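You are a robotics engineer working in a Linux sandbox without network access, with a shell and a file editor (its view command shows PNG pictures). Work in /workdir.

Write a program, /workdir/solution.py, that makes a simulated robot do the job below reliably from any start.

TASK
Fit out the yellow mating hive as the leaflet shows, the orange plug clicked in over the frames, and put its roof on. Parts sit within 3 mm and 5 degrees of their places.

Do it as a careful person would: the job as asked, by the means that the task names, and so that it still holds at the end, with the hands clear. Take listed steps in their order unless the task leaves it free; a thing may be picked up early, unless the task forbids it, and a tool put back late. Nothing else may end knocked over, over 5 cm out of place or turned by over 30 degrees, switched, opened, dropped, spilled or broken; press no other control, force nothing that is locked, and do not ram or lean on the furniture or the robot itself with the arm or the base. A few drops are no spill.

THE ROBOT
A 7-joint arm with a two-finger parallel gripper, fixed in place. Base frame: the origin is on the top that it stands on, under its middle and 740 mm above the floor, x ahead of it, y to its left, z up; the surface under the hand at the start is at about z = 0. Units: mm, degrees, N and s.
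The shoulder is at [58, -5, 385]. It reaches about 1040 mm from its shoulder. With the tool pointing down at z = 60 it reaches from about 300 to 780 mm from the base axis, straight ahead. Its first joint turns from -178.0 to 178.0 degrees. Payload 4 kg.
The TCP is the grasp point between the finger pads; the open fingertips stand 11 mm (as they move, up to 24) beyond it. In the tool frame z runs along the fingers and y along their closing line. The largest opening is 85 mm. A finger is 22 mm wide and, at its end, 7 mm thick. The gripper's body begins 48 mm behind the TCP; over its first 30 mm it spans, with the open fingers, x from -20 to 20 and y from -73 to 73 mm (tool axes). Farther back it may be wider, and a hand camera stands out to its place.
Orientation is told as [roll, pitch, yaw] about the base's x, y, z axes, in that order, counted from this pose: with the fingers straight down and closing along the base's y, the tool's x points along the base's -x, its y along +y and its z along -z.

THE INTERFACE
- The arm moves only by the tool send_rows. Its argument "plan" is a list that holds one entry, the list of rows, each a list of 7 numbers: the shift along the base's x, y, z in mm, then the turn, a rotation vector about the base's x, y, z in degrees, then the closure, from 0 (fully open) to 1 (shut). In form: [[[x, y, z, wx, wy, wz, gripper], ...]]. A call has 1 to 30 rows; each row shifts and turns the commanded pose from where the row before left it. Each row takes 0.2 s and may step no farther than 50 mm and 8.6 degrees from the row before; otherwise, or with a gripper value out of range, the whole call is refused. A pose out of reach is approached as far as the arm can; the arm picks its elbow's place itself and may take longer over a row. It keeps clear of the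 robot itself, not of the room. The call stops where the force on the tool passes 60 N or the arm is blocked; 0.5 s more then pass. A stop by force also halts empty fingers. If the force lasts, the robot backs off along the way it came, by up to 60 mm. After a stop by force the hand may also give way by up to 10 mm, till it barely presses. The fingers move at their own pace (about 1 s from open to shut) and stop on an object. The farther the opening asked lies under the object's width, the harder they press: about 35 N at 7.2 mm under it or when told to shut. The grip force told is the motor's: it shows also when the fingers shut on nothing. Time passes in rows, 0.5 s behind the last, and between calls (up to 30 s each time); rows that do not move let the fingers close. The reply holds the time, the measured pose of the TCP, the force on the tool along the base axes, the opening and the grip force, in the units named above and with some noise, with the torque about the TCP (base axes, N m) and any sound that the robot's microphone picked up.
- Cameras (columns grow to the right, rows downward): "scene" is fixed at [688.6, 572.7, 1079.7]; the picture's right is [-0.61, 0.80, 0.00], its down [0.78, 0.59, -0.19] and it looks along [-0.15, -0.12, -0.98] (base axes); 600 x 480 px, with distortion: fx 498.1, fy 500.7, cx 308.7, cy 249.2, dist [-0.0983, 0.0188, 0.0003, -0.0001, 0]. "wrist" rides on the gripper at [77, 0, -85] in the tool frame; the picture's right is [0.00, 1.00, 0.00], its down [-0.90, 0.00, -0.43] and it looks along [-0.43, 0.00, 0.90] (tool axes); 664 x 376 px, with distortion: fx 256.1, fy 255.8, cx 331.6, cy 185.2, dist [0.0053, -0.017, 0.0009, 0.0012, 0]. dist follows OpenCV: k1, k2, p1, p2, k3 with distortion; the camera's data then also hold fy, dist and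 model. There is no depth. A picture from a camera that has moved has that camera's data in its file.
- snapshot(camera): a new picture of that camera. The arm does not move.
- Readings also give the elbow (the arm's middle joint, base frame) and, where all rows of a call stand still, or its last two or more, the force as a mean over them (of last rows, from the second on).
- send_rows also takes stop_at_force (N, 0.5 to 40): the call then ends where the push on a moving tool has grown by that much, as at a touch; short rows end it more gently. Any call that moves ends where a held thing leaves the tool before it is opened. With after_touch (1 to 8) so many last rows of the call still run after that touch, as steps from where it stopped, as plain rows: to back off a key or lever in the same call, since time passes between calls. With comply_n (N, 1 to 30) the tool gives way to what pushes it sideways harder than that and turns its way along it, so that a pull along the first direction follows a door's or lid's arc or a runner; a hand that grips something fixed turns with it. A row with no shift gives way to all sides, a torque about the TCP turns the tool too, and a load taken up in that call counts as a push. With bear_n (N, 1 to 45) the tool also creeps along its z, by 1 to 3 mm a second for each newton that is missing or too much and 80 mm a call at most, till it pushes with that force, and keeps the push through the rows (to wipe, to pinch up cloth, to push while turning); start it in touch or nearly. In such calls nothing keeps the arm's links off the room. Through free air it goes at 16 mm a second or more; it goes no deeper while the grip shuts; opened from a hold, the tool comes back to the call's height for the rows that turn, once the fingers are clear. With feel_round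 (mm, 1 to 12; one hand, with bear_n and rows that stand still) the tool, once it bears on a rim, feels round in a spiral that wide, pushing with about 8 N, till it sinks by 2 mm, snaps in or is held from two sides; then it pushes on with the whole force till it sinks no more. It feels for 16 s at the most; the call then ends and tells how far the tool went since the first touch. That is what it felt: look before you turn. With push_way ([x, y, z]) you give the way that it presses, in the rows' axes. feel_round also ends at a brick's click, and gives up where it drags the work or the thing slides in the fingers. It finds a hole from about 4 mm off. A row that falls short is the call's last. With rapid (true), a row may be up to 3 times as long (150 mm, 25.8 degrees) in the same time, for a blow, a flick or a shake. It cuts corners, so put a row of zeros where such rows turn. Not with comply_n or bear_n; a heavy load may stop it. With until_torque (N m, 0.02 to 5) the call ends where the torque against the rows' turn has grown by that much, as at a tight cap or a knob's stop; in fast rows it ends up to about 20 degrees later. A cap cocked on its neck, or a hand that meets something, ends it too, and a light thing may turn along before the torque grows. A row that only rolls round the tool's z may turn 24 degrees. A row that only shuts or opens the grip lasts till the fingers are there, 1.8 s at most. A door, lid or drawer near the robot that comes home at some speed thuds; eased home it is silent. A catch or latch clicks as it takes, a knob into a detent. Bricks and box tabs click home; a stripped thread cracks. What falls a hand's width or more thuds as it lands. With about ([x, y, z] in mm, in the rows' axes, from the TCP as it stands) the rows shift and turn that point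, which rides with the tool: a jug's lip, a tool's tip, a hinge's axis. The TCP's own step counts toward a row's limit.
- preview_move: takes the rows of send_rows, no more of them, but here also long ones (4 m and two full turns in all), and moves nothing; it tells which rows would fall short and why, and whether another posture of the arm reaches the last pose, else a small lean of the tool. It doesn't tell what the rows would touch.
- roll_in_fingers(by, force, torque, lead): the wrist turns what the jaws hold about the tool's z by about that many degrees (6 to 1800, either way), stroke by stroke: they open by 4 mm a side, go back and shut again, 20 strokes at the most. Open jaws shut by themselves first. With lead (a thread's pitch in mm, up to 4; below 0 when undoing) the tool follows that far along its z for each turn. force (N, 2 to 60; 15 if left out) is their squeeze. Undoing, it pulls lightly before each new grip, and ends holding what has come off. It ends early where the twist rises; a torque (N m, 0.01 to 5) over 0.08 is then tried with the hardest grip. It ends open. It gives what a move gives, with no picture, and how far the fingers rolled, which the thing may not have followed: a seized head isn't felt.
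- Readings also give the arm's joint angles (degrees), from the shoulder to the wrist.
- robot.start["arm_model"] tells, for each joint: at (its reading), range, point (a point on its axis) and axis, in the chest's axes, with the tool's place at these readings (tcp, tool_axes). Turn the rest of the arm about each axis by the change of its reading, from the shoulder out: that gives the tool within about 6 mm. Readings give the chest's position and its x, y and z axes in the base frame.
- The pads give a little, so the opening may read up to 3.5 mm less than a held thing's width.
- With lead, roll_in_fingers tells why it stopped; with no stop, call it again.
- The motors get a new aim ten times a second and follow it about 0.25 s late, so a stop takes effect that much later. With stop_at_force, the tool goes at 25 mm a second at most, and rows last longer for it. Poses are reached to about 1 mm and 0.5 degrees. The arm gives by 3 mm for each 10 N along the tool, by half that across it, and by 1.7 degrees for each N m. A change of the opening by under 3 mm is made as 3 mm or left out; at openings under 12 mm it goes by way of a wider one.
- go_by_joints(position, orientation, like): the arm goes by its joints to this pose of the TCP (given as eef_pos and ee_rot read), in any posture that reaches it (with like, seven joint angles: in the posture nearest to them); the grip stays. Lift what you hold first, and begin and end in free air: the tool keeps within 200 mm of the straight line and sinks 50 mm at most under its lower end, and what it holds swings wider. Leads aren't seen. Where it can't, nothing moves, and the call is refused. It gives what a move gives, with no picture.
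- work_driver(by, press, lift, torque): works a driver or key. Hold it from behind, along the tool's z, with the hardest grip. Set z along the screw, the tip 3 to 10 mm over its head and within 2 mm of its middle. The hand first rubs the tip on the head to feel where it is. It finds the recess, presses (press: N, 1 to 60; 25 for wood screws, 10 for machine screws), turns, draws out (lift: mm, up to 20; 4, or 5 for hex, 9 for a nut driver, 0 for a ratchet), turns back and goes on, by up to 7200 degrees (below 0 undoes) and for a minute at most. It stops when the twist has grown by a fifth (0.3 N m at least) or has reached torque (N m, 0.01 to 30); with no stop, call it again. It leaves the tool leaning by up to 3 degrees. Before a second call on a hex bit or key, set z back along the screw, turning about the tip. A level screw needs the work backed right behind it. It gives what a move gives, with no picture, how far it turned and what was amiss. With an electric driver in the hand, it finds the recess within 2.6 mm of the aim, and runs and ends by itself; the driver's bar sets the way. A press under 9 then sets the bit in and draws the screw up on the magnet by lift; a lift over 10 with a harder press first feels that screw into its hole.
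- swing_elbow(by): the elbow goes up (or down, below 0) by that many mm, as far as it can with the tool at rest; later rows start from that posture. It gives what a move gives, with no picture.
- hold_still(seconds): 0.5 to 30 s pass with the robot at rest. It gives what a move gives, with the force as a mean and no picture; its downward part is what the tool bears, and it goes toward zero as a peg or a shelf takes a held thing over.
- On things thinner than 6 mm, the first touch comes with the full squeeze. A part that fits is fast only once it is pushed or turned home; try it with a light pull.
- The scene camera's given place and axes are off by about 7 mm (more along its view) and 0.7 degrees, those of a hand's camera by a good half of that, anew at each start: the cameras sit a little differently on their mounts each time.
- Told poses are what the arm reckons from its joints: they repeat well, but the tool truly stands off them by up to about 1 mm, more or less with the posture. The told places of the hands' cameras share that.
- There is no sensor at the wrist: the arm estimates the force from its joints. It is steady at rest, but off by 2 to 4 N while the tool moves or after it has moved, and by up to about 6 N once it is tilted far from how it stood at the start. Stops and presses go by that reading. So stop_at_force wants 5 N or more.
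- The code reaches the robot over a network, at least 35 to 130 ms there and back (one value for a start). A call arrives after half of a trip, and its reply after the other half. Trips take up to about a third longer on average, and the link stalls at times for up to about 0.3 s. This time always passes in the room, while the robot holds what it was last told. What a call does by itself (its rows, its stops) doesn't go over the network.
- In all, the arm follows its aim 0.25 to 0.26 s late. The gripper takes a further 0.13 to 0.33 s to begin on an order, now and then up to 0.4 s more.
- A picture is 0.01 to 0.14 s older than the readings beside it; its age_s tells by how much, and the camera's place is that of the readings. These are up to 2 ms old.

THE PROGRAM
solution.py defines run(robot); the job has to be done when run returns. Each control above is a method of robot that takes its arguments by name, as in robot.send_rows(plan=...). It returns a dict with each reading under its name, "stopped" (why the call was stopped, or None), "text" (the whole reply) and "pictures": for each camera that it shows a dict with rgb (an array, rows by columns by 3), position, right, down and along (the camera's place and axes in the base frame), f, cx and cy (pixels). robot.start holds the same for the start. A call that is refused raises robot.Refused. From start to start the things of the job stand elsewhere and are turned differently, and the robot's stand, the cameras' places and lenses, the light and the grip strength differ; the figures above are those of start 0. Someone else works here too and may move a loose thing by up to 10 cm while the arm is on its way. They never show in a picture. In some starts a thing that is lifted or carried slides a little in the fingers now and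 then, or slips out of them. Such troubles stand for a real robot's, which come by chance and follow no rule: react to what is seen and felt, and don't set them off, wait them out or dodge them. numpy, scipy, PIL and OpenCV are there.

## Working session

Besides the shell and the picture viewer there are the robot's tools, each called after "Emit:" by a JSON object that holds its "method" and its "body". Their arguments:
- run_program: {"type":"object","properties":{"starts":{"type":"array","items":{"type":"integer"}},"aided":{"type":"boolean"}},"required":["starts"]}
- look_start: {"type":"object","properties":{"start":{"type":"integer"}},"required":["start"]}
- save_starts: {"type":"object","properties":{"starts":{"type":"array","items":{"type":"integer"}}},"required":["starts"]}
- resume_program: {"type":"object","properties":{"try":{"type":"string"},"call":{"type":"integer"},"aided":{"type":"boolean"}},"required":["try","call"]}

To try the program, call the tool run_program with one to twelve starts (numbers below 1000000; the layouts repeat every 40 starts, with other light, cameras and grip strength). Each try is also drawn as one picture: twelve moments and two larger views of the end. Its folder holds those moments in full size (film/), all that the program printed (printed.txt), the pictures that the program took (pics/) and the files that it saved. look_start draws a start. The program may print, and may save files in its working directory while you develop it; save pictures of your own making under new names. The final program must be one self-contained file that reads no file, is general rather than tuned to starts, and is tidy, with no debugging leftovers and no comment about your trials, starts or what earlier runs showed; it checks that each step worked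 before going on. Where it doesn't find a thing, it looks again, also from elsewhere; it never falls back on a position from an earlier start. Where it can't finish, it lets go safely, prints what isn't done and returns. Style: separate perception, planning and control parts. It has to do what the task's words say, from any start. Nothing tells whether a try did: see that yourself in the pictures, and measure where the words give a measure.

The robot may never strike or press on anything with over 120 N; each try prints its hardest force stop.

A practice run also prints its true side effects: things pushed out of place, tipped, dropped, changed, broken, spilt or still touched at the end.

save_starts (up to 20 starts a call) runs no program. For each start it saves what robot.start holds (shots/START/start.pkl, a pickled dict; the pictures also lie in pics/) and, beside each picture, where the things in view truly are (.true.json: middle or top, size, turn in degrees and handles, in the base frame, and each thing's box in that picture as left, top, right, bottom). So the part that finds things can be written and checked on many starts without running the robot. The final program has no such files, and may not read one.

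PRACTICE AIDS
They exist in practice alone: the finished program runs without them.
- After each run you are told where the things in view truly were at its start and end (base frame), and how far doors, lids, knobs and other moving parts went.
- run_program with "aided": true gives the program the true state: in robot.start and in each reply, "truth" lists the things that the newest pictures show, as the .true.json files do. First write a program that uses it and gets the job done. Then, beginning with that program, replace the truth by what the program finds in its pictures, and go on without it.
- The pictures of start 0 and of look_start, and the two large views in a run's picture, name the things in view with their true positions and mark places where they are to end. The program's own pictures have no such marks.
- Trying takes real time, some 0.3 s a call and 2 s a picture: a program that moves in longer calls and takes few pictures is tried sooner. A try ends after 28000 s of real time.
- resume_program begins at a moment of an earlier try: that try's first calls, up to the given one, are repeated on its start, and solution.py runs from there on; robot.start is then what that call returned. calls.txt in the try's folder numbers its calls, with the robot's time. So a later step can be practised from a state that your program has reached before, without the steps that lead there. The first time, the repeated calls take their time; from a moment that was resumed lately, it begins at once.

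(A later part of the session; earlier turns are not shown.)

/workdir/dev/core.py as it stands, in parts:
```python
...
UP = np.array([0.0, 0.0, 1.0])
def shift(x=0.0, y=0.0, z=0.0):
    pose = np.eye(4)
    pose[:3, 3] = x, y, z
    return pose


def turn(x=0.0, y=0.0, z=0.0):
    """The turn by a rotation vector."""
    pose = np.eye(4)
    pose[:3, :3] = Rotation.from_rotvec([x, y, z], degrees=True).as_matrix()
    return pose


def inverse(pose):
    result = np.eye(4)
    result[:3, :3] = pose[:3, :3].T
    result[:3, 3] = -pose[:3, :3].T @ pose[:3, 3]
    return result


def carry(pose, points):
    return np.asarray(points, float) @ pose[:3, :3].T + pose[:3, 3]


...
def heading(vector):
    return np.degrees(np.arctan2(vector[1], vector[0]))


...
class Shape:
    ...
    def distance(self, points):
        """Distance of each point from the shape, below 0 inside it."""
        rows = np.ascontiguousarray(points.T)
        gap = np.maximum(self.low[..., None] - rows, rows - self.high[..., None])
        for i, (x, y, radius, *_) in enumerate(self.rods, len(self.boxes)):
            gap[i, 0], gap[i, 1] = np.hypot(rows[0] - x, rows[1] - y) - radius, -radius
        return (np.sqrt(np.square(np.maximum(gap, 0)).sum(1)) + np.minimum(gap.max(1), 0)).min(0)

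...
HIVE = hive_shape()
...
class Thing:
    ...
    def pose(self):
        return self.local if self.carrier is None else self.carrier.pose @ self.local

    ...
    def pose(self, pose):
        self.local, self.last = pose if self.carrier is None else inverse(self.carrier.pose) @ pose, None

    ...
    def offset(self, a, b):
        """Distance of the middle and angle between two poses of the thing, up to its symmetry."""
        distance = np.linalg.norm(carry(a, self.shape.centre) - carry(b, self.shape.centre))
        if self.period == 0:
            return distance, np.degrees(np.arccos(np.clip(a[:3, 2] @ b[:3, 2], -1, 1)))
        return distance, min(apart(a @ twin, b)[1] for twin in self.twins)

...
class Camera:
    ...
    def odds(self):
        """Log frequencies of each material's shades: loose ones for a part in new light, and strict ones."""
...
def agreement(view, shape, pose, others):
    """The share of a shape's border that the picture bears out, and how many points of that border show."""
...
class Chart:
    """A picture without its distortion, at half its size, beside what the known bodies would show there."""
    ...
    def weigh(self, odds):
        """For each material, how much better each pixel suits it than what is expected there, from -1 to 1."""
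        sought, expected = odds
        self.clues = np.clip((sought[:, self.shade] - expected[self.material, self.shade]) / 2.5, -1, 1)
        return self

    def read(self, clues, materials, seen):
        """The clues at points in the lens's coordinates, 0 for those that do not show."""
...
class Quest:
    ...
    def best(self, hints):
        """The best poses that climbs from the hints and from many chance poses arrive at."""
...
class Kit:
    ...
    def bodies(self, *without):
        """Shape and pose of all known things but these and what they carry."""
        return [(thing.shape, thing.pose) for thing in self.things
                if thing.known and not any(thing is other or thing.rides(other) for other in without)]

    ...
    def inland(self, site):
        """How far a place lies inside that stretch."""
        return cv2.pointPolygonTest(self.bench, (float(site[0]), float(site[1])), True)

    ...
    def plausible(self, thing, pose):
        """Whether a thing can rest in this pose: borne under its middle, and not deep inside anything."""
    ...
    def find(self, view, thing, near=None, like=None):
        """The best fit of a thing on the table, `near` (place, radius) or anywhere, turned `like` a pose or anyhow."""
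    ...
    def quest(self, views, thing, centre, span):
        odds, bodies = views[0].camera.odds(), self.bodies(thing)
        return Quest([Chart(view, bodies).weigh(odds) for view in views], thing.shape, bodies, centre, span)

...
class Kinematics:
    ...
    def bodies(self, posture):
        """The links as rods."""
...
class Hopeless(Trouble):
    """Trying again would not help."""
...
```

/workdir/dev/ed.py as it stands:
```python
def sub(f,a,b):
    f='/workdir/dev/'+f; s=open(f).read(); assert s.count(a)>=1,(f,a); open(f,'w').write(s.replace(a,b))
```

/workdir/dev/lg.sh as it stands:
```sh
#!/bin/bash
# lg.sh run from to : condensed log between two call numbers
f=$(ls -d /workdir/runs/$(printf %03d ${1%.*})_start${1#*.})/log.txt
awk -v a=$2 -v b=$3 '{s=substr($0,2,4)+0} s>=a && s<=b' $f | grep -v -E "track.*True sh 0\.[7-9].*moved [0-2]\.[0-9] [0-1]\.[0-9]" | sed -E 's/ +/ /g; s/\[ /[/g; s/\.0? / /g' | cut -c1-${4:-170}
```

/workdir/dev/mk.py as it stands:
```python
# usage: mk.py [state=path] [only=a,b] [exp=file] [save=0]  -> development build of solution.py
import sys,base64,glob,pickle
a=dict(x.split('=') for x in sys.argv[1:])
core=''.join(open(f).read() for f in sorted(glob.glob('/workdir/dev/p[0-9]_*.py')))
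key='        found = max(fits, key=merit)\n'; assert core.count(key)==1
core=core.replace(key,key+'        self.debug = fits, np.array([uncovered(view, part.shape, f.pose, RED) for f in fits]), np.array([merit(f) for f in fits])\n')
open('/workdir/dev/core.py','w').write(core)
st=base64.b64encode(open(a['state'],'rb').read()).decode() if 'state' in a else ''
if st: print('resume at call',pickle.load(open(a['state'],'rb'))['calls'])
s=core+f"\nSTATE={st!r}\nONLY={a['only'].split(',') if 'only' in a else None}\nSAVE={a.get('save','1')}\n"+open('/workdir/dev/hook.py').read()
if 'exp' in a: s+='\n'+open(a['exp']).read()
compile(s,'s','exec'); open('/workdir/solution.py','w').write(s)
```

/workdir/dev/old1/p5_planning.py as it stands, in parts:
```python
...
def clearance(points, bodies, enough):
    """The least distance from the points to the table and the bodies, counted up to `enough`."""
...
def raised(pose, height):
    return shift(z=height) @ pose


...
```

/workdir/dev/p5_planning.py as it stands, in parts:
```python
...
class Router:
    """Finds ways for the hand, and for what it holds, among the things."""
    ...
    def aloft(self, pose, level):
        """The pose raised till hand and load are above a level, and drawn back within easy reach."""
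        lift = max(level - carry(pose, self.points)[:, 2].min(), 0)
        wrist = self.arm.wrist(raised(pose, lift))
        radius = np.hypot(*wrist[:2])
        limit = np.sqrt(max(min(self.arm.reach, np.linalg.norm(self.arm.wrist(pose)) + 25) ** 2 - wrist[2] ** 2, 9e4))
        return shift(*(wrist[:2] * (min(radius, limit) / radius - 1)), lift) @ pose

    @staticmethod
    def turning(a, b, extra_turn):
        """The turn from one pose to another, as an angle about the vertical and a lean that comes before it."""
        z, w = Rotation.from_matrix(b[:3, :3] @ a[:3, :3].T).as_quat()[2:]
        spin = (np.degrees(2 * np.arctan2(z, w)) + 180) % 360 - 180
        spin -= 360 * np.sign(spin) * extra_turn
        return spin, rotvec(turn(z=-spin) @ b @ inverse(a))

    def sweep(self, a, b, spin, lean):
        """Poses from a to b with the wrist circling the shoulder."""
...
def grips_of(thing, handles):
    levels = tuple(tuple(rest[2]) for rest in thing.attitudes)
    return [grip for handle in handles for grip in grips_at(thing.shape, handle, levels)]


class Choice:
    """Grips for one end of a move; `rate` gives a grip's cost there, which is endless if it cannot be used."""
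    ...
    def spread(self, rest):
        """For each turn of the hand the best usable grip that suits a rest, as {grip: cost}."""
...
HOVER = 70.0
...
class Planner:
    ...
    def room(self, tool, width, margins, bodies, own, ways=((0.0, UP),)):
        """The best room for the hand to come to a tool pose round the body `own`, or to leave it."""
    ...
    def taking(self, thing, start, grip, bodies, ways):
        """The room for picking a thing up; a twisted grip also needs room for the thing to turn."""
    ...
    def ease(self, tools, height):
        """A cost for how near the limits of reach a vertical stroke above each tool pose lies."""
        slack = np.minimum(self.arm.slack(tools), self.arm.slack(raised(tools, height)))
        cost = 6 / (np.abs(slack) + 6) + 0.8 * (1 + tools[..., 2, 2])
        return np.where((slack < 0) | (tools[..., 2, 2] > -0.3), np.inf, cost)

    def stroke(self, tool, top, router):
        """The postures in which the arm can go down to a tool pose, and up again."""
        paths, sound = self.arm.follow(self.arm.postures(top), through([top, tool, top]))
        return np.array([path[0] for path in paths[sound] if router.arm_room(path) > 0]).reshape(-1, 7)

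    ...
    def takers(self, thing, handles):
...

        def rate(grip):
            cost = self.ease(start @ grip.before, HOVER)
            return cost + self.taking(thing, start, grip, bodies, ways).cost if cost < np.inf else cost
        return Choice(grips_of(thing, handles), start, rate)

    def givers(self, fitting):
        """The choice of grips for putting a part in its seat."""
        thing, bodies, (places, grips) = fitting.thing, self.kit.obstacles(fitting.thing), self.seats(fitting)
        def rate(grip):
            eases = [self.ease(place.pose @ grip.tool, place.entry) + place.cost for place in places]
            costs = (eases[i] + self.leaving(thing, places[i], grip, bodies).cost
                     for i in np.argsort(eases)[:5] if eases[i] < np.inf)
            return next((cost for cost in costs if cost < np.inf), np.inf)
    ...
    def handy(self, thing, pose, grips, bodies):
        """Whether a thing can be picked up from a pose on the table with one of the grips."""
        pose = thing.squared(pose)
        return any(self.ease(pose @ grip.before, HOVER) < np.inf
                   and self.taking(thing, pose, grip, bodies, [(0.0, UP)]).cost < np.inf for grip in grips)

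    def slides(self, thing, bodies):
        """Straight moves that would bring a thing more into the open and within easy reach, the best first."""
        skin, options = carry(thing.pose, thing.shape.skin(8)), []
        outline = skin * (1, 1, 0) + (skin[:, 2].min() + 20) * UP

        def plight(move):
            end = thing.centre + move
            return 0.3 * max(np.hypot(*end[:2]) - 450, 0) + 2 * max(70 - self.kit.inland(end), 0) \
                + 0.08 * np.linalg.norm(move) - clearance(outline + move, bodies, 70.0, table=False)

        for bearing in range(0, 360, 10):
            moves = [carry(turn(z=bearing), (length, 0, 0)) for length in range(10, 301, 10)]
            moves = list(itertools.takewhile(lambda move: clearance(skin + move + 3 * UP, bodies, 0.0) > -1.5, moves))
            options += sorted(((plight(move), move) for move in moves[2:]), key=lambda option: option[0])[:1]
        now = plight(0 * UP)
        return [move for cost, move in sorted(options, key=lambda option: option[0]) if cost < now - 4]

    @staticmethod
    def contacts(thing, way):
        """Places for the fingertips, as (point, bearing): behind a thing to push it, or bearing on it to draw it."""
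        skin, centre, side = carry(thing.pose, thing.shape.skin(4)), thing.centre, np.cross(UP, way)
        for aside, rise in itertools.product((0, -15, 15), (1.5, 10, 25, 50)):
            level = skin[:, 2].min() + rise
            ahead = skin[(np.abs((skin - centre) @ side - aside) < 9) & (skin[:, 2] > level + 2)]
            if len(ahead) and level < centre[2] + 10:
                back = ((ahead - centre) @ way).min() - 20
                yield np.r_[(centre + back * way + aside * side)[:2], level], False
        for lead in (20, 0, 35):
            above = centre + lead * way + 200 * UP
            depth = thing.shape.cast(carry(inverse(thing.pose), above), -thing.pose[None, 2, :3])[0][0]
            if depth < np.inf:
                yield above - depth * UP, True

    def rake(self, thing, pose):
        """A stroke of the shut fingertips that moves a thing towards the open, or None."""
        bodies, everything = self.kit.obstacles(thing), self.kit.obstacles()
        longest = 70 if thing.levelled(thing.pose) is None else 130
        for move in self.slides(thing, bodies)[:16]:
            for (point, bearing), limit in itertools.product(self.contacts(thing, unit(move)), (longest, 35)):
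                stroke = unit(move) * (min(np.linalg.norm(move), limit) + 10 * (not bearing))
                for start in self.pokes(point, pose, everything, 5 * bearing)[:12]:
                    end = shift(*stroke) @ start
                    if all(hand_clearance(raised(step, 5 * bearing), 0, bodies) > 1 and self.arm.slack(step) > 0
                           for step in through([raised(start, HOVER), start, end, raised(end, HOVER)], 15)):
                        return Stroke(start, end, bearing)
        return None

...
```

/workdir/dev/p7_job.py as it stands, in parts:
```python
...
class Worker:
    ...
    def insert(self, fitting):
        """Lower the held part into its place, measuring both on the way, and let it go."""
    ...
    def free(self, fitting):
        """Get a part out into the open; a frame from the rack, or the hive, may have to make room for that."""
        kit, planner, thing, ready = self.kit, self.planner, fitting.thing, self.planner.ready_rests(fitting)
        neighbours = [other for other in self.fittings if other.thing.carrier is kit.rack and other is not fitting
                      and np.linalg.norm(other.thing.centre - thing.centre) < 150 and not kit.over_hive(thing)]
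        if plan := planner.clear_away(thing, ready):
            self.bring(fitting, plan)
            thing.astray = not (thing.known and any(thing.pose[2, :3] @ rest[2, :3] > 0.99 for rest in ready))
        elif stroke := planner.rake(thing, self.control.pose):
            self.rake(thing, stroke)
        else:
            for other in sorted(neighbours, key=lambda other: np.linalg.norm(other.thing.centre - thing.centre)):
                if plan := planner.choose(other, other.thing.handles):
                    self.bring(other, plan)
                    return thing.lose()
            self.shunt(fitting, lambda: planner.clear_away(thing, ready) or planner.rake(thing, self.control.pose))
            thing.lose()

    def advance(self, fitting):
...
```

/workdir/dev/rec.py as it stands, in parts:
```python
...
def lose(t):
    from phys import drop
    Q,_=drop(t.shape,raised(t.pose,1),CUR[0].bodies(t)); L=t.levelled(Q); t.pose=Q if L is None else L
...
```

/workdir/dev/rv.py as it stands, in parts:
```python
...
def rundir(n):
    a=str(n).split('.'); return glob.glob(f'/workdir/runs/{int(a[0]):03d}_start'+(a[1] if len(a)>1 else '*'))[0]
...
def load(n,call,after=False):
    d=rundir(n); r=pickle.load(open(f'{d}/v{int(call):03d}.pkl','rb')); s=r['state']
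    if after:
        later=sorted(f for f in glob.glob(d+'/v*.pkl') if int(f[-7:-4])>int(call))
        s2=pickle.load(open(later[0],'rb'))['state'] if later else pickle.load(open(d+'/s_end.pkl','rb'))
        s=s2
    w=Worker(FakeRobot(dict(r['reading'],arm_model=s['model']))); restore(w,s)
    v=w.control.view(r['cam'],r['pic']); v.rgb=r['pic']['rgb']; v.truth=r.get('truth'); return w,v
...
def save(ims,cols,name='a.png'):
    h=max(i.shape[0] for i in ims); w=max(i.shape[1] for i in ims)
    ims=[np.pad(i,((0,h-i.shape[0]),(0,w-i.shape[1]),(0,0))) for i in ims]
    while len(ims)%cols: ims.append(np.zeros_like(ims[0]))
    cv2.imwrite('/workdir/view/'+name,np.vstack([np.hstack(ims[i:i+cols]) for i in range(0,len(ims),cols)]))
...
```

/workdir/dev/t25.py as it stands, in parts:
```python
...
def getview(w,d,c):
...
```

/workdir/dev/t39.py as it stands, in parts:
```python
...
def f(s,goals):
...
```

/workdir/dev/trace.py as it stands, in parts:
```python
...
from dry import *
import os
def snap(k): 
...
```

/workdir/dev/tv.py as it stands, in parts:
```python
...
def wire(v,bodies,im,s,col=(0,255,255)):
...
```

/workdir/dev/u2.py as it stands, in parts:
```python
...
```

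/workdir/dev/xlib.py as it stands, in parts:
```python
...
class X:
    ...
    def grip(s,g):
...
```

```bash
cd /workdir/dev; export OMP_NUM_THREADS=1; cat > /tmp/e.py <<'E'
import sys,re; sys.path.insert(0,'/workdir/dev')
from ed import sub
sub('p5_planning.py','''        def rate(grip):
            cost = self.ease(start @ grip.before, HOVER)
            return cost + self.taking(thing, start, grip, bodies, ways).cost if cost < np.inf else cost
''','''        def rate(grip):
            tool = start @ grip.before
            if self.ease(tool, HOVER) < np.inf and (room := self.taking(thing, start, grip, bodies, ways)).opening:
                if len(self.stroke(tool, raised(tool, HOVER, room.way), Router(self.arm, bodies, grip.width))):
                    return self.ease(tool, HOVER) + room.cost
            return np.inf
''')
s=open('/workdir/dev/p5_planning.py').read()
a=s.index('    def slides('); b=s.index('    @staticmethod\n    def contacts(')
s=s[:a]+'''    def slides(self, thing, bodies):
        """Straight moves that would bring a thing more into the open and within easy reach, the best first."""
        kit, start, skin, options = self.kit, thing.pose, carry(thing.pose, thing.shape.skin(8)), []
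        outline = skin * (1, 1, 0) + (skin[:, 2].min() + 20) * UP
        grips = Choice(grips_of(thing, thing.handles), start, lambda _: 0).spread(start)

        def plight(move):
            end = thing.centre + move
            return 0.3 * max(np.hypot(*end[:2]) - 450, 0) + np.maximum((90, 40) - np.array(kit.inland(end)), 0) @ (
                0.3, 3) + 0.08 * np.linalg.norm(move) - clearance(outline + move, bodies, 70.0, table=False) \\
                - 50 * self.handy(thing, shift(*move) @ start, grips, bodies)

        axes = [heading(other.pose[:2, 0]) + 90 * side for other in (kit.hive, kit.rack) for side in range(4)]
        for bearing in axes + list(range(0, 360, 15)):
            moves = [carry(turn(z=bearing), (length, 0, 0)) for length in range(10, 301, 10)]
            moves = list(itertools.takewhile(lambda move: clearance(skin + move + 3 * UP, bodies, 0.0) > -1.5, moves))
            options += sorted(((plight(move), move) for move in moves[2::2]), key=lambda option: option[0])[:1]
        now = plight(0 * UP)
        return [move for cost, move in sorted(options, key=lambda option: option[0]) if cost < now - 4]

'''+s[b:]
s=s.replace('''            end = thing.centre + move
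            return 0.3 * max(np.hypot(*end[:2]) - 450, 0) + np.maximum((90, 40) - np.array(kit.inland(end)), 0) @ (
                0.3, 3) + 0.08 * np.linalg.norm(move) - clearance(outline + move, bodies, 70.0, table=False) \\
                - 50 * self.handy(thing, shift(*move) @ start, grips, bodies)
''','''            radius, inland = np.hypot(*(thing.centre + move)[:2]), kit.inland(thing.centre + move)
            cost = 0.3 * max(radius - 450, 0) + 0.3 * max(90 - inland, 0) + 3 * max(30 - inland, 0)
            cost += 0.08 * np.linalg.norm(move) - clearance(outline + move, bodies, 70.0, table=False)
            return cost - 50 * self.handy(thing, shift(*move) @ start, grips, bodies)
''')
s=s.replace("for other in (kit.hive, kit.rack) for side in range(4)]","for other in (kit.hive, kit.rack) if other.known\n                for side in range(4)]")
open('/workdir/dev/p5_planning.py','w').write(s)
sub('p7_job.py','''                    return thing.lose()
''','''                    return thing.lose()
            if HIVE.distance(carry(inverse(kit.hive.pose), [thing.centre]))[0] > 160:
                raise Hopeless(f"the {thing.name} cannot be got at")
''')
E
python /tmp/e.py; python mk.py; (timeout 500 python rec.py 5.13 > /tmp/x0 2>&1 & timeout 500 python rec.py 5.0 4.3 3.4 >/tmp/x1 2>&1; wait); cat /tmp/x0 /tmp/x1
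```

```text
5.13 frame 3 rack FAIL  | h[-122, -267, 53] up[-0.3, 0.0, 1.0] r535 10s
5.0 gate table ok push(22/40) lay1(26,14) seat(26,6) | h[-181, -86, 9] up[0.0, -1.0, -0.0] r732 9s
4.3 gate table ok push(94/140) lay0(50,12) seat(50,8) | h[-15, -152, 4] up[0.0, 1.0, 0.2] r779 7s
3.4 feeder table ok push(133/140) push(41/45) push(31/40) shunt lay0(3,9) seat(12,2) | h[66, 175, 25] up[1.0, -0.0, -0.0] r626 126s
```

```bash
cd /workdir/dev; export OMP_NUM_THREADS=1; timeout 500 python u2.py 5.13 0 | tail -42 | cut -c1-150
```

```text
[]
in rack
[[ 0.95  0.    0.31 45.02]
 [ 0.    1.   -0.   -1.02]
 [-0.31  0.    0.95 94.41]
 [ 0.    0.    0.    1.  ]]
in hive
[[   0.13    0.99    0.04 -119.77]
 [  -0.94    0.14   -0.3  -279.68]
 [  -0.31    0.      0.95   94.41]
 [   0.      0.      0.      1.  ]]
lifts [(0.0, array([0., 0., 1.])), (1.5, array([1., 0., 1.])), (1.5, array([0.71, 0.71, 1.  ])), (1.5, array([0., 1., 1.])), (1.5, array([-0., -1.,  1
0 of 2532 2.825324773788452
slides [[30.  0.  0.]] 0.08745694160461426
[30.  0.  0.] [184.64 492.71  12.43] False 0
[30.  0.  0.] [184.64 492.71  20.93] False 0
[30.  0.  0.] [184.64 492.71  35.93] False 0
[30.  0.  0.] [184.64 492.71  60.93] False 0
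[30.  0.  0.] [187.91 477.71  12.43] False 0
[30.  0.  0.] [187.91 477.71  20.93] False 0
[30.  0.  0.] [187.91 477.71  35.93] False 0
[30.  0.  0.] [187.91 477.71  60.93] False 0
[30.  0.  0.] [181.36 507.71  12.43] False 0
[30.  0.  0.] [181.36 507.71  20.93] False 0
[30.  0.  0.] [181.36 507.71  35.93] False 0
[30.  0.  0.] [181.36 507.71  60.93] False 0
[30.  0.  0.] [226.46 492.71  60.01] True 0
```

```bash
cd /workdir/dev; export OMP_NUM_THREADS=1; cat > /tmp/e.py <<'E'
import sys,re; sys.path.insert(0,'/workdir/dev')
from ed import sub
sub('p5_planning.py','''    def slides(self, thing, bodies):
        """Straight moves that would bring a thing more into the open and within easy reach, the best first."""
        kit, start, skin, options = self.kit, thing.pose, carry(thing.pose, thing.shape.skin(8)), []
''','''    def slides(self, thing, skin, bodies):
        """Free moves of some of a thing's skin that bring it more into the open and within reach, the best first."""
        kit, start, options = self.kit, thing.pose, []
''')
sub('p5_planning.py','''        for move in self.slides(thing, bodies)[:16]:
''','''        skin = carry(thing.pose, thing.shape.skin(8))
        top = skin[skin[:, 2] > skin[:, 2].max() - 15]
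        for move in self.slides(thing, skin, bodies)[:16] + self.slides(thing, top, bodies)[:8]:
''')
sub('p5_planning.py','''                yield above - depth * UP, True
''','''                yield above - depth * UP, True
        yield skin[skin[:, 2] > skin[:, 2].max() - 3].mean(0), True
''')
E
python /tmp/e.py; python mk.py; timeout 500 python rec.py 5.13; mkdir -p tr2; (DIR=tr2 ./par.sh trace.py > /tmp/trace2.txt 2>&1; DIR=tr2 ./par.sh gen.py > /tmp/gen2.txt 2>&1) > /dev/null 2>&1 &
sleep 1; cd /workdir/dev; cat p3_vision.py | sed -n 300,494p
```

```text
5.13 frame 3 rack ok rake(23/30) lay2(10,13) seat(14,5) | h[-122, -267, 53] up[-0.3, 0.0, 1.0] r535 22s
    blocks += [(camera.error, camera.sigma) for camera in cameras]
    column = {id(error): 6 * i for i, (error, _) in enumerate(blocks)}
    pairs = list(itertools.product(views, unknowns))
    prior = np.concatenate([sigma for _, sigma in blocks] + [np.full(len(pairs), SWELL)]) ** -2.0
    for reach in reaches:
        jacobians, offsets, weights = [], [], []
        for number, (view, unknown) in enumerate(pairs):
            outline = Outline(view, unknown.shape, unknown.pose, unknown.others + view.robot,
                              np.clip(unknown.shape.radius * view.scale(unknown.pose[:3, 3]) / 20, 2.5, 6))
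            if len(outline.uv) < 6:
                continue
            offset, merit = outline.match(view, reach)
            world = carry(unknown.pose, outline.points)
            pull = np.stack([np.sum((view.project(world + 0.1 * axis) - outline.uv) * outline.normal, 1) / 0.1
                             for axis in np.eye(3)], 1)
            jacobian = np.zeros((len(world), len(prior)))
            jacobian[:, 6 * len(blocks) + number] = outline.silhouette
            pivot = unknown.pivot @ shift(*unknown.error[:3])
            for error, frame, sign in ((unknown.error, pivot, 1), (view.camera.error, view.pose, -1)):
                if id(error) in column:
                    moment = np.radians(np.cross(world - frame[:3, 3], pull))
                    start = column[id(error)]
                    jacobian[:, start:start + 6] = sign * np.hstack([pull @ frame[:3, :3], moment @ frame[:3, :3]])
            jacobians.append(jacobian)
            offsets.append(offset)
            weights.append(np.minimum(merit / 0.4, 1) ** 2 * np.where(outline.clean, 1.0, 0.3))
        if not jacobians:
            return
        jacobian, offset, weight = np.vstack(jacobians), np.concatenate(offsets), np.concatenate(weights)
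        state, step = np.concatenate([error for error, _ in blocks] + [np.zeros(len(pairs))]), np.zeros(len(prior))
        for tolerance in reach * np.array([0.8, 0.5, 0.35, 0.3]):
            weighted = jacobian.T * (2 * weight / (1 + ((offset - jacobian @ step) / tolerance) ** 2) ** 2)
            step = np.linalg.solve(weighted @ jacobian + np.diag(prior), weighted @ offset - prior * state)
        for i, (error, _) in enumerate(blocks):
            error += step[6 * i:6 * i + 6]
        for camera in cameras:
            camera.correct()


def reconcile(views, sightings, unknown):
    """Find the cameras' errors and the one pose that explain the poses in which a shape seems to stand."""
    cameras = list(dict.fromkeys(view.camera for view in views))
    points, sigma = unknown.shape.skin(40), np.array([owner.sigma for owner in [unknown] + cameras])
    seen = [view.project(carry(pose, points)) for view, pose in zip(views, sightings)]

    def residuals(scaled):
        for owner, error in zip([unknown] + cameras, scaled.reshape(-1, 6) * sigma):
            owner.error[:] = error
        for camera in cameras:
            camera.correct()
        misses = [(view.project(carry(unknown.pose, points)) - uv)[view.shows(uv)] for view, uv in zip(views, seen)]
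        return np.r_[np.vstack(misses).ravel() / 2, scaled]
    residuals(least_squares(residuals, np.zeros(sigma.size), loss="soft_l1").x)


# =============================================================================
# Perception: the search for a part that has fallen and may lie in any pose
# =============================================================================

class Chart:
    """A picture without its distortion, at half its size, beside what the known bodies would show there."""

    def __init__(self, view, bodies):
        self.view, self.eye, self.size = view, view.pose[:3, 3], view.size // 2
        self.lens = np.c_[np.diag(np.r_[view.focal / 2, 0])[:, :2], np.r_[view.middle / 2, 1]] @ inverse(view.pose)[:3]
        pixels = np.dstack(np.meshgrid(*[np.arange(size) for size in self.size], [1.0]))
        rays = pixels.reshape(-1, 3) @ np.linalg.inv(self.lens[:, :3]).T
        depth, material, _, _ = view.cast(bodies + view.robot, unit(rays))
        self.depth, self.material = (depth / np.linalg.norm(rays, axis=1)).astype(np.float32), material
        rgb = np.sqrt(view.light) + 0.02
        red, green, blue = np.log(cv2.split(cv2.GaussianBlur(rgb, (0, 0), 0.9)))
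        grain = cv2.blur(np.abs(np.log(rgb[..., 1]) - cv2.GaussianBlur(green, (0, 0), 1.2)), (5, 5))
        traits = np.dstack([red - green, blue - green, green, np.sqrt(np.abs(grain))])
        uv = view.project(self.eye + 100 * rays).reshape(*self.size[::-1], 2)
        steps = lookup(traits, uv).reshape(-1, 4) / SHADE_STEP + SHADE_ZERO
        self.shade = np.ravel_multi_index(steps.astype(int).T, SHADES, mode="clip")
        self.clues = None

    def learn(self, but=()):
        """Add the picture's colours to those that the camera knows for each material."""
        plan, kernel = self.material.reshape(self.size[::-1]).astype(np.float32), np.ones((3, 3))
        plain = (cv2.erode(plan, kernel) == cv2.dilate(plan, kernel)).ravel()
        palette = self.view.camera.palette.reshape(len(MATERIALS) + 1, -1)
        for material in np.setdiff1d(self.material[plain], but).astype(int):
            shades = self.shade[plain & (self.material == material)]
            palette[material] += np.bincount(shades, minlength=palette.shape[1]) / np.sqrt(len(shades))

    def weigh(self, odds):
        """For each material, how much better each pixel suits it than what is expected there, from -1 to 1."""
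        sought, expected = odds
        self.clues = np.clip((sought[:, self.shade] - expected[self.material, self.shade]) / 2.5, -1, 1)
        return self

    def read(self, clues, materials, seen):
        """The clues at points in the lens's coordinates, 0 for those that do not show."""
        column, row, depth = seen[..., 0, :], seen[..., 1, :], np.maximum(seen[..., 2, :], 1)
        column, row = (column / depth + 0.5).astype(np.int32), (row / depth + 0.5).astype(np.int32)
        inside = (column > 0) & (column < self.size[0]) & (row > 0) & (row < self.size[1]) & (depth > 60)
        pixel = (row * self.size[0] + column) * inside
        return clues.take(materials * len(self.depth) + pixel) * (inside & (depth < self.depth[pixel] + 2))


FLIPS = [turn(x=180), turn(y=180), turn(z=180), turn(x=90), turn(x=-90)]
SIGHTS = Rotation.random(300, random_state=0).apply(UP)


@functools.lru_cache(None)
def aspects(shape):
    """For each direction of sight: points spread over what shows of a shape, their materials, and that area."""
    points, materials, areas = [], [], []
    rank = np.arange(2500)
    disc = shape.radius * np.sqrt(rank / len(rank))[:, None] * np.c_[np.cos(2.39996 * rank), np.sin(2.39996 * rank)]
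    for sight in SIGHTS:
        rays = unit(disc @ np.linalg.svd([sight])[2][1:] - 1000 * sight)
        depth, material, _ = shape.cast(shape.centre + 1000 * sight, rays)
        hits = np.flatnonzero(np.isfinite(depth))
        picks = np.random.default_rng(0).choice(hits, 240, replace=len(hits) < 240)
        points.append(np.c_[1000 * sight + depth[picks, None] * rays[picks], np.ones(len(picks))].T)
        materials.append(material[picks])
        areas.append(len(hits))
    return np.array(points, np.float32), np.array(materials), np.array(areas) / max(areas)


class Quest:
    """Searches a box of space for the poses of a shape that best explain what is new in several charts."""

    CELL = 4.0

    def __init__(self, charts, shape, bodies, centre, span):
        self.charts, self.shape, self.random = charts, shape, np.random.default_rng(0)
        self.low, self.centre, self.span = np.r_[centre - span - shape.radius, -10], centre, span
        self.solid = np.zeros(((np.r_[centre + span + shape.radius, 260] - self.low) // self.CELL).astype(int), bool)
        self.solid[:, :, :2] = True
        for other, pose in bodies:
            for low, high in zip(other.low[:len(other.boxes)] + 1.8, other.high - 1.7):
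                inner = np.stack(np.meshgrid(*map(np.arange, low, high, [3.0] * 3)), -1).reshape(-1, 3)
                self.solid.flat[self.cells(carry(pose, inner))] = True
        self.skin = self.random.permutation(shape.skin(6))[:120] - shape.centre

    def cells(self, points):
        steps = np.moveaxis((points - self.low) / self.CELL, -1, 0).astype(int)
        return np.ravel_multi_index(steps, self.solid.shape, mode="clip")

    def rate(self, poses, count=240):
        """Scores for poses of the shape's middle, from that many points in each chart."""
        points, materials, areas = aspects(self.shape)
        turns, middles = poses[:, :3, :3], poses[:, :3, 3]
        skin = self.skin[:count] @ turns.transpose(0, 2, 1) + middles[:, None]
        scores = -2.0 * self.solid.take(self.cells(skin)).mean(1)
        for chart in self.charts:
            sight = (np.einsum("nij,ni->nj", turns, chart.eye - middles) @ SIGHTS.T).argmax(1)
            seen = (chart.lens @ poses).astype(np.float32) @ points[sight, :, :count]
            clues = chart.read(chart.clues, materials[sight, :count], seen)
            nearness = (260 / np.maximum(seen[:, 2].mean(1), 150)) ** 2
            scores += clues.mean(1) * areas[sight] * nearness / len(self.charts)
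        return scores

    def sites(self, count):
        """Places for the shape's middle, drawn by how much the pictures speak for them."""
        steps = np.arange(-self.span, self.span, 8.0)
        sites = np.stack(np.meshgrid(self.centre[0] + steps, self.centre[1] + steps, np.arange(4, 180, 8.0), [1.0]))
        sites, support = sites.reshape(4, -1), 0
        for chart in self.charts:
            clues = chart.clues[np.unique(self.shape.material)].max(0).reshape(chart.size[::-1])
            size = 0.12 * self.shape.radius * chart.view.scale(np.r_[self.centre, 50])
            support = support + chart.read(cv2.GaussianBlur(clues, (0, 0), size), 0, chart.lens @ sites)
        weight = np.maximum(support, 1e-3).astype(float) ** 4
        return sites[:3, self.random.choice(len(weight), count, p=weight / weight.sum())].T

    def climb(self, poses, size, count):
        """Each pose, or a better one at about this angle (radians) from it; the best first, without repeats."""
        tries = np.repeat(poses[:, None], 30, axis=1)
        steps = self.random.normal(0, size, (len(tries), 30, 6)) * np.linspace(0, 1, 30)[:, None] ** 0.5
        turns = Rotation.from_rotvec(steps[..., 3:].reshape(-1, 3)).as_matrix().reshape(-1, 30, 3, 3)
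        tries[..., :3, :3] = turns @ tries[..., :3, :3]
        tries[..., :3, 3] += 0.5 * self.shape.radius * steps[..., :3]
        scores = self.rate(tries.reshape(-1, 4, 4), count).reshape(-1, 30)
        order = np.argsort(-scores.max(1))
        poses = tries[order, scores.argmax(1)[order]]
        traits = (poses[:, :3] / (1, 1, 1, 0.5 * self.shape.radius)).reshape(len(poses), -1)
        return poses[~np.tril(cdist(traits, traits) < 0.35, -1).any(1)]

    def best(self, hints):
        """The best poses that climbs from the hints and from many chance poses arrive at."""
        poses = np.tile(np.eye(4), (30000, 1, 1))
        poses[:, :3, :3] = Rotation.random(len(poses), random_state=0).as_matrix()
        poses[:, :3, 3] = self.sites(len(poses))
        poses = poses[np.argsort(-self.rate(poses, 40))]
        for keep, size, count in ((800, 0.3, 40), (600, 0.2, 40), (400, 0.15, 60), (200, 0.1, 60)):
            poses = self.climb(poses[:keep], size, count)
        flipped = [pose @ flip for pose in poses[:20] for flip in FLIPS]
        poses = np.array([hint @ shift(*self.shape.centre) for hint in hints] + flipped + list(poses[:80]))
        for size, count in ((0.12, 80), (0.08, 80), (0.05, 120), (0.03, 240), (0.02, 240)):
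            poses = self.climb(poses, size, count)[:round(1000 * size) + 20]
        return poses @ shift(*-self.shape.centre)
```

```bash
cd /workdir/dev; cat t25.py; sed -n 1,30p rv.py; ./lg.sh 24.33 150 260 170 | grep -v "track" | head -60
```

```text
# cases of dropped parts: build the kit, palette and views
from rv import *
from t24 import startview
def getview(w,d,c):
    r=pickle.load(open(f'{d}/v{c:03d}.pkl','rb')); w.control.note(r['reading']); v=w.control.view(r['cam'],r['pic']); v.rgb=r['pic']['rgb']; v.truth=r.get('truth'); v.call=c; return v
def cases(run):
    d=rundir(run); allc=sorted(int(f[-7:-4]) for f in glob.glob(d+'/v*.pkl')); C=pickle.load(open(d+'/cases.pkl','rb'))
    skip={c for _,cs,_ in C for c in cs}; pal={n:0 for n in ('wrist','scene')}; found={}; done=3
    for i,cs,last in C:
        for c in allc[done:]:
            if c>=cs[0]: break
            done+=1
            if c in skip: continue
            w,v=load(run,c,True)
            if v.tool is not None: 
                for j,P in found.items(): w.kit.things[j].carrier=w.kit.things[j].seat=None; w.kit.things[j].pose=P
            Chart(v,w.kit.bodies()).learn(); n='scene' if v.tool is None else 'wrist'; pal[n]=pal[n]+v.camera.palette
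        w,v=load(run,cs[0]); k=w.kit
        found.pop(i,0)
        for j,P in found.items(): k.things[j].carrier=k.things[j].seat=None; k.things[j].pose=P
        old=[x.pose if x.known else None for x in k.things]
        for n in pal: w.control.cameras[n].palette+=pal[n]
        vs=[getview(w,d,c) for c in cs]; t=k.things[i]
        yield w,t,vs,last
        found.update({j:x.pose for j,x in enumerate(k.things) if x.known and x in k.parts and x.carrier is None and (old[j] is None or not np.allclose(old[j],x.pose))})
def truth_err(t,vs,P):
    c=[np.array(x['centre'])-carry(P,t.shape.centre) for v in vs for x in v.truth or [] if x['name'].split()[-1] in t.name.split() and 'rest' not in x['name']]
    return min(c,key=np.linalg.norm) if c else None
if __name__=='__main__':
    ims=[]
    for run in sys.argv[2:]:
        for w,t,vs,last in cases(run):
            k=w.kit; t0=time.time(); wr=[v for v in vs if v.tool is not None]; t.last=last
            for v in wr: Chart(v,k.bodies()).learn((LINER,YELLOW))
            old={x:x.pose for x in k.parts if x.known}
            k.recover(wr,carry(last,t.shape.centre)[:2])
            ch=[x for x in k.parts if x.known and (x not in old or not within(old[x],x.pose,5,5))]
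            print(run,t.name,f'{time.time()-t0:.0f}s',[(x.name,truth_err(x,vs,x.pose)) for x in ch],'LOST',[x.name for x in k.parts if not x.known and x.last is not None])
            if t.known:
                allt=k.things; pickle.dump(dict(run=run,call=vs[-2].call,i=allt.index(t),poses=[(x.local,None if x.carrier is None else allt.index(x.carrier)) for x in allt]),open(f'/workdir/dev/cases/{run}_{vs[-2].call}.pkl','wb'))
            P=t.pose if t.known else last
            j=int(np.argmax([agreement(v,t.shape,P,k.bodies(t)+v.robot)[1] for v in wr])); v=wr[j]; c=Chart(v,k.bodies(t)).weigh(v.camera.odds())
            e=c.clues[np.unique(t.shape.material)].max(0).reshape(c.size[::-1])
            im=cv2.resize(v.rgb[:,:,::-1],None,fx=.5,fy=.5,interpolation=cv2.INTER_AREA)
            ims+=[np.dstack([((e+1)*127).astype(np.uint8)]*3),wire(v,[(x.shape,x.pose) for x in ch],im,.5,(255,0,255))]
    save(ims,6,sys.argv[1]+'.png')
# replay helpers: saved snapshots of a try
from tv import *
import os,zlib
def rundir(n):
    a=str(n).split('.'); return glob.glob(f'/workdir/runs/{int(a[0]):03d}_start'+(a[1] if len(a)>1 else '*'))[0]
class FakeRobot:
    def __init__(s,r): s.start=r
def load(n,call,after=False):
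    d=rundir(n); r=pickle.load(open(f'{d}/v{int(call):03d}.pkl','rb')); s=r['state']
    if after:
        later=sorted(f for f in glob.glob(d+'/v*.pkl') if int(f[-7:-4])>int(call))
        s2=pickle.load(open(later[0],'rb'))['state'] if later else pickle.load(open(d+'/s_end.pkl','rb'))
        s=s2
    w=Worker(FakeRobot(dict(r['reading'],arm_model=s['model']))); restore(w,s)
    v=w.control.view(r['cam'],r['pic']); v.rgb=r['pic']['rgb']; v.truth=r.get('truth'); return w,v
def restore(w,s):
    k=w.kit; allt=k.things+[k.hand]
    if len(s['things'])<len(k.things): allt=k.things[:len(s['things'])]+[k.hand]
    for t,(l,c,*m) in zip(k.things,s['things']): t.local,t.carrier=l,None if c is None else allt[c]; t.sure,t.last=m or (True,None)
    k.bench=s['bench']
    for t,x in zip(k.things,s.get('seats',[t.seat if t.carrier is k.rack else None for t in k.things])): t.seat=x
    for n,(e,g,*c) in s['cams'].items(): m=w.control.cameras[n]; m.error[:]=e; m.greys=g; m.calibrated=c[0] if c else e.any(); m.correct()
    [setattr(allt[i],'hints',p) for i,p in s.get('hints',{}).items()]; [w.control.cameras[n].palette.__setitem__(slice(None),np.frombuffer(zlib.decompress(p),np.float16).reshape((-1,)+SHADES)) for n,p in s.get('pal',{}).items()]; w.held=None if s['held'] is None else allt[s['held']]
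def thing_of(k,name): return k.frames[int(name[-1])-1] if name[-1].isdigit() else getattr(k,name)
def where(t): return t.centre if t.known else carry(t.last,t.shape.centre)
def crop(v,im,point,half,s):
    u=(v.project(np.array(point,float))+.5)*s; h=int(half*s); im=np.pad(im,((h,h),(h,h),(0,0)))
    a,b=np.clip(u.astype(int),0,np.array(im.shape[1::-1])-2*h); return im[b:b+2*h,a:a+2*h]
def save(ims,cols,name='a.png'):
    h=max(i.shape[0] for i in ims); w=max(i.shape[1] for i in ims)
[154 233s] set_opening width 7.9 F [0.7, 0.9, 0.1] 
[155 235s] > insert excluder
[157 237s] ! send_rows {} stopped in row 7: the held thing left the tool ['heard: thud'] F [0.3, 0.1, 0.0] z 252.5
[157 239s] TROUBLE it slipped out of the fingers
[157 239s] > doubt excluder
[160 240s] > hunt excluder
[160 240s] > examine 
[170 253s] seek excluder none (2.3s)
[174 268s] seek excluder none (2.6s)
[177 276s] seek excluder none (3.2s)
[177 276s] > examine 
[188 294s] seek excluder none (2.1s)
[190 307s] feel off [0.1 -0.3 2.6 -0.1 0.3 -0.2] slack 194 
[194 309s] seek excluder sh 0.32 n 285 at [621.2 -14.3 54.1] up [0.69, 0.73, 0.01] TRUE[1.8 -0.7 -51.1] (3.5s)
[198 319s] seek excluder sh 0.34 n 276 at [629 1.8 44.7] up [0.74, 0.66, 0.11] TRUE[-6 -16.8 -41.7] (4.1s)
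[198 319s] > examine 
[208 338s] seek excluder none (2.2s)
[213 353s] seek excluder sh 0.27 n 152 at [613.4 12.7 42.6] up [0.63, -0.08, -0.78] TRUE[9.6 -27.7 -39.6] (2.8s)
[216 362s] seek excluder none (2.9s)
[219 370s] > examine 
[229 384s] seek excluder none (2.2s)
[233 393s] seek excluder none (2.7s)
[237 409s] seek excluder none (3.2s)
[239 415s] find excluder S sh 0.84 n 31 [621.8 -15.7 3.1] (2.8s)
[239 415s] > inspect excluder
[243 421s] find excluder W sh 0.95 n 203 [622.8 -15.8 2.9] 
[243 421s] plan excluder None 
[243 421s] plan excluder None 
[243 421s] > free excluder
[243 421s] clear_away excluder None 
[243 421s] rake (array([642.8, -15.8, 27.8]), array([682.8, -15.8, 27.8])) 
[244 432s] set_opening width 0 F [1.0, 0.1, -0.1] 
[249 436s] ! send_rows {'stop_at_force': 5} stopped in row 11: touch [] F [0.2, 0.1, 2.2] z 27.7
[255 447s] > hunt excluder
[255 447s] > examine 
```

```bash
cd /workdir/dev; export OMP_NUM_THREADS=1; ls ../runs/024_start33/v1[6-9]*.pkl | xargs -n1 basename | tr '\n' ' '; cat > u4.py <<'E'
from t25 import *
np.set_printoptions(precision=2,suppress=True,linewidth=200)
run='24.33'; d=rundir(run); w,v=load(run,177); k=w.kit; t=k.excluder
cs=[c for c in sorted(int(f[-7:-4]) for f in glob.glob(d+'/v*.pkl')) if 160<c<=177]; vs=[getview(w,d,c) for c in cs]; print(cs)
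P=load(run,243,True)[0].kit.excluder.pose; ims=[]
for v in vs:
    c=Chart(v,k.bodies(t)).weigh(v.camera.odds()); e=c.clues[np.unique(t.shape.material)].max(0).reshape(c.size[::-1])
    ims+=[wire(v,[(t.shape,P)],cv2.resize(v.rgb[:,:,::-1],None,fx=.5,fy=.5,interpolation=cv2.INTER_AREA),.5,(255,0,255)),np.dstack([((e+1)*127).astype(np.uint8)]*3)]
    t0=time.time(); f=k.find(v,t,(carry(t.last,t.shape.centre)[:2],260)); print(f.share,f.count,f.pose is not None and t.offset(f.pose,P),agreement(v,t.shape,P,k.bodies(t)+v.robot),time.time()-t0)
q=k.quest(vs,t,carry(t.last,t.shape.centre)[:2],260); print('true',q.rate(P[None]@shift(*t.shape.centre)),k.plausible(t,P)); B=q.best(t.hints); print(q.rate(B[:5]@shift(*t.shape.centre)),[t.offset(b,P) for b in B[:5]])
save(ims,4)
E
python u4.py
```

```text
v160.pkl v164.pkl v167.pkl v170.pkl v174.pkl v177.pkl v181.pkl v184.pkl v188.pkl v194.pkl v198.pkl [164, 167, 170, 174, 177]Traceback (most recent call last):
  File "/workdir/dev/u4.py", line 8, in <module>
    ims+=[wire(v,[(t.shape,P)],cv2.resize(v.rgb[:,:,::-1],None,fx=.5,fy=.5,interpolation=cv2.INTER_AREA),.5,(255,0,255)),np.dstack([((e+1)*127).astype(np.uint8)]*3)]
          ~~~~^^^^^^^^^^^^^^^^^^^^^^^^^^^^^^^^^^^^^^^^^^^^^^^^^^^^^^^^^^^^^^^^^^^^^^^^^^^^^^^^^^^^^^^^^^^^^^^^^^^^^^^^^^
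  File "/workdir/dev/tv.py", line 37, in wire
    pts,_=Outline.edge_points(sh,carry(inverse(P),v.pose[:3,3]),1.0)
                                       ~~~~~~~^^^
  File "/workdir/dev/core.py", line 37, in inverse
    result[:3, :3] = pose[:3, :3].T
                     ~~~~^^^^^^^^
TypeError: 'NoneType' object is not subscriptable
```

View /workdir/view/a.png

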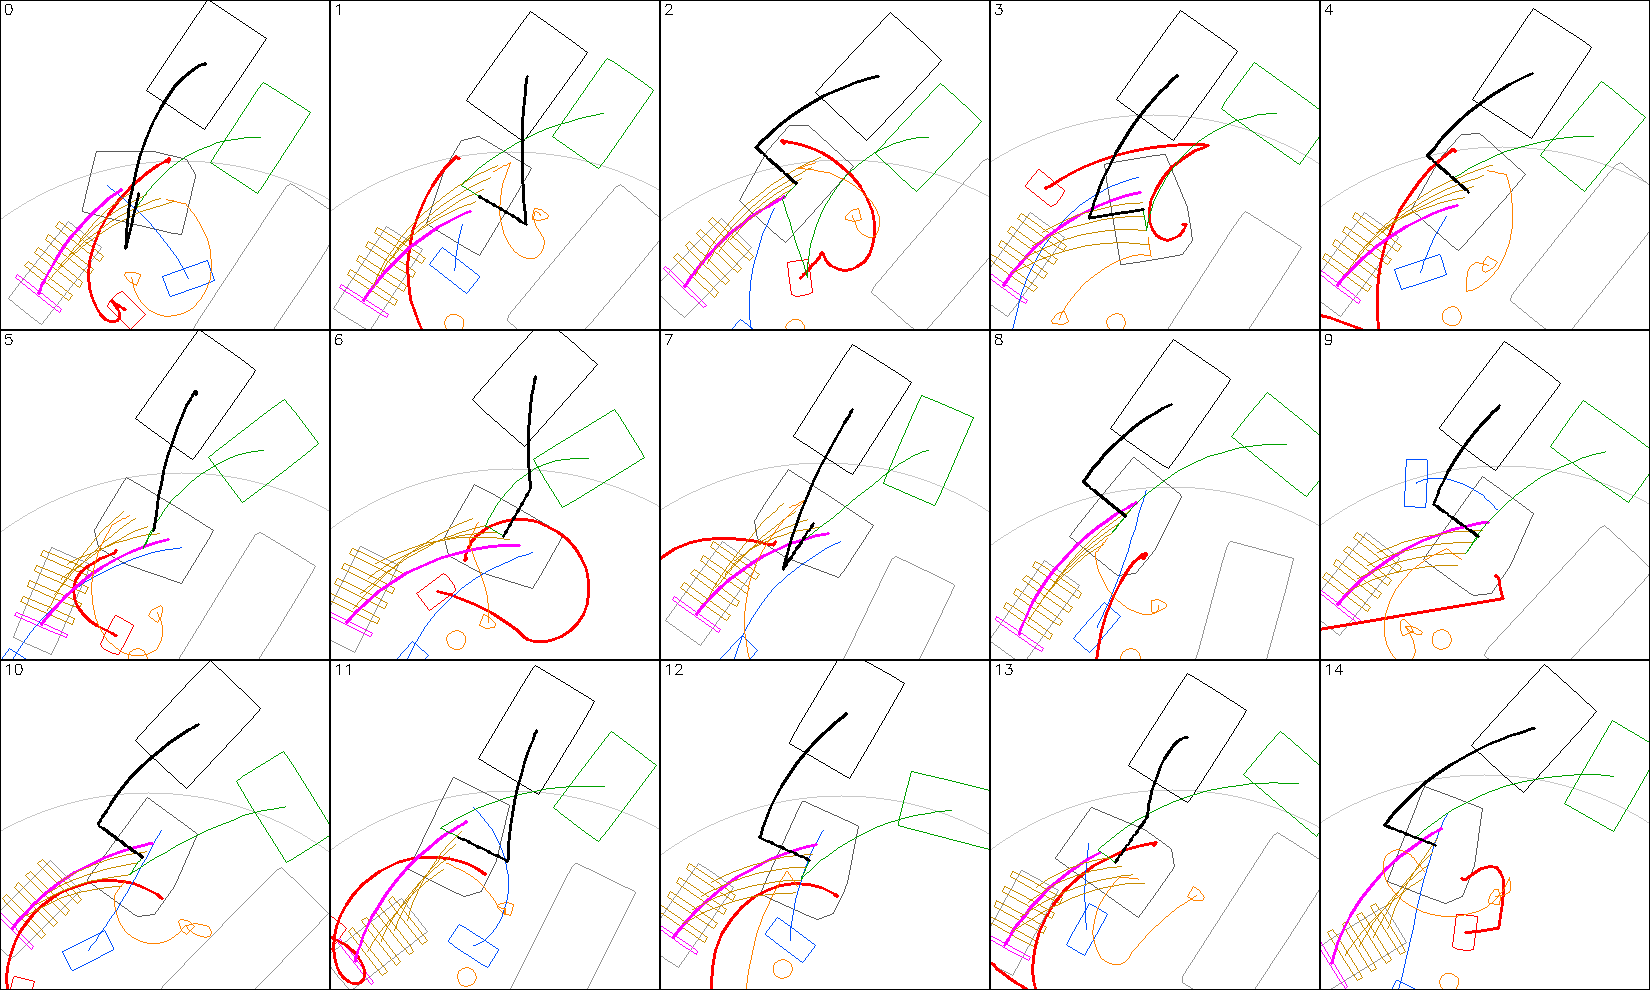

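```bash
cd /workdir/dev; export OMP_NUM_THREADS=1; sed -i 's/^P=load(run,243,True)\[0\].kit.excluder.pose;/w2,v2=load(run,243); P=w2.kit.find(v2,w2.kit.excluder,((622,-15),130)).pose;/' u4.py; python u4.py
```

```text
[164, 167, 170, 174, 177]
0.9550583780452861 156 (np.float64(0.792128213888915), np.float64(0.11359662070536414)) (np.float64(0.8548272987100063), 154) 0.8319747447967529
0.8274036356546346 97 (np.float64(1.6930371251728316), np.float64(0.11627315123602219)) (np.float64(0.81149741536714), 98) 0.922173023223877
0.9381443298969072 91 (np.float64(1.1905816367265107), np.float64(0.07256389894532987)) (np.float64(0.8951835410047113), 101) 1.5890700817108154
0.8352988995501013 165 (np.float64(0.42190413295726215), np.float64(0.10521921507854023)) (np.float64(0.8714905007035731), 166) 1.8629460334777832
0.9579398139375505 205 (np.float64(0.7427631642544817), np.float64(0.08711649101226474)) (np.float64(0.8769617188186669), 199) 1.9041907787322998
true [-0.22] True
[-0.03 -0.04 -0.04 -0.04 -0.04] [(np.float64(66.64741061518066), np.float64(139.6838525367254)), (np.float64(55.67691717402402), np.float64(133.89334695612789)), (np.float64(50.93645555236785), np.float64(76.05082634333064)), (np.float64(45.06563783871647), np.float64(87.00309399725994)), (np.float64(76.2572706400621), np.float64(125.34336701725941))]
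```

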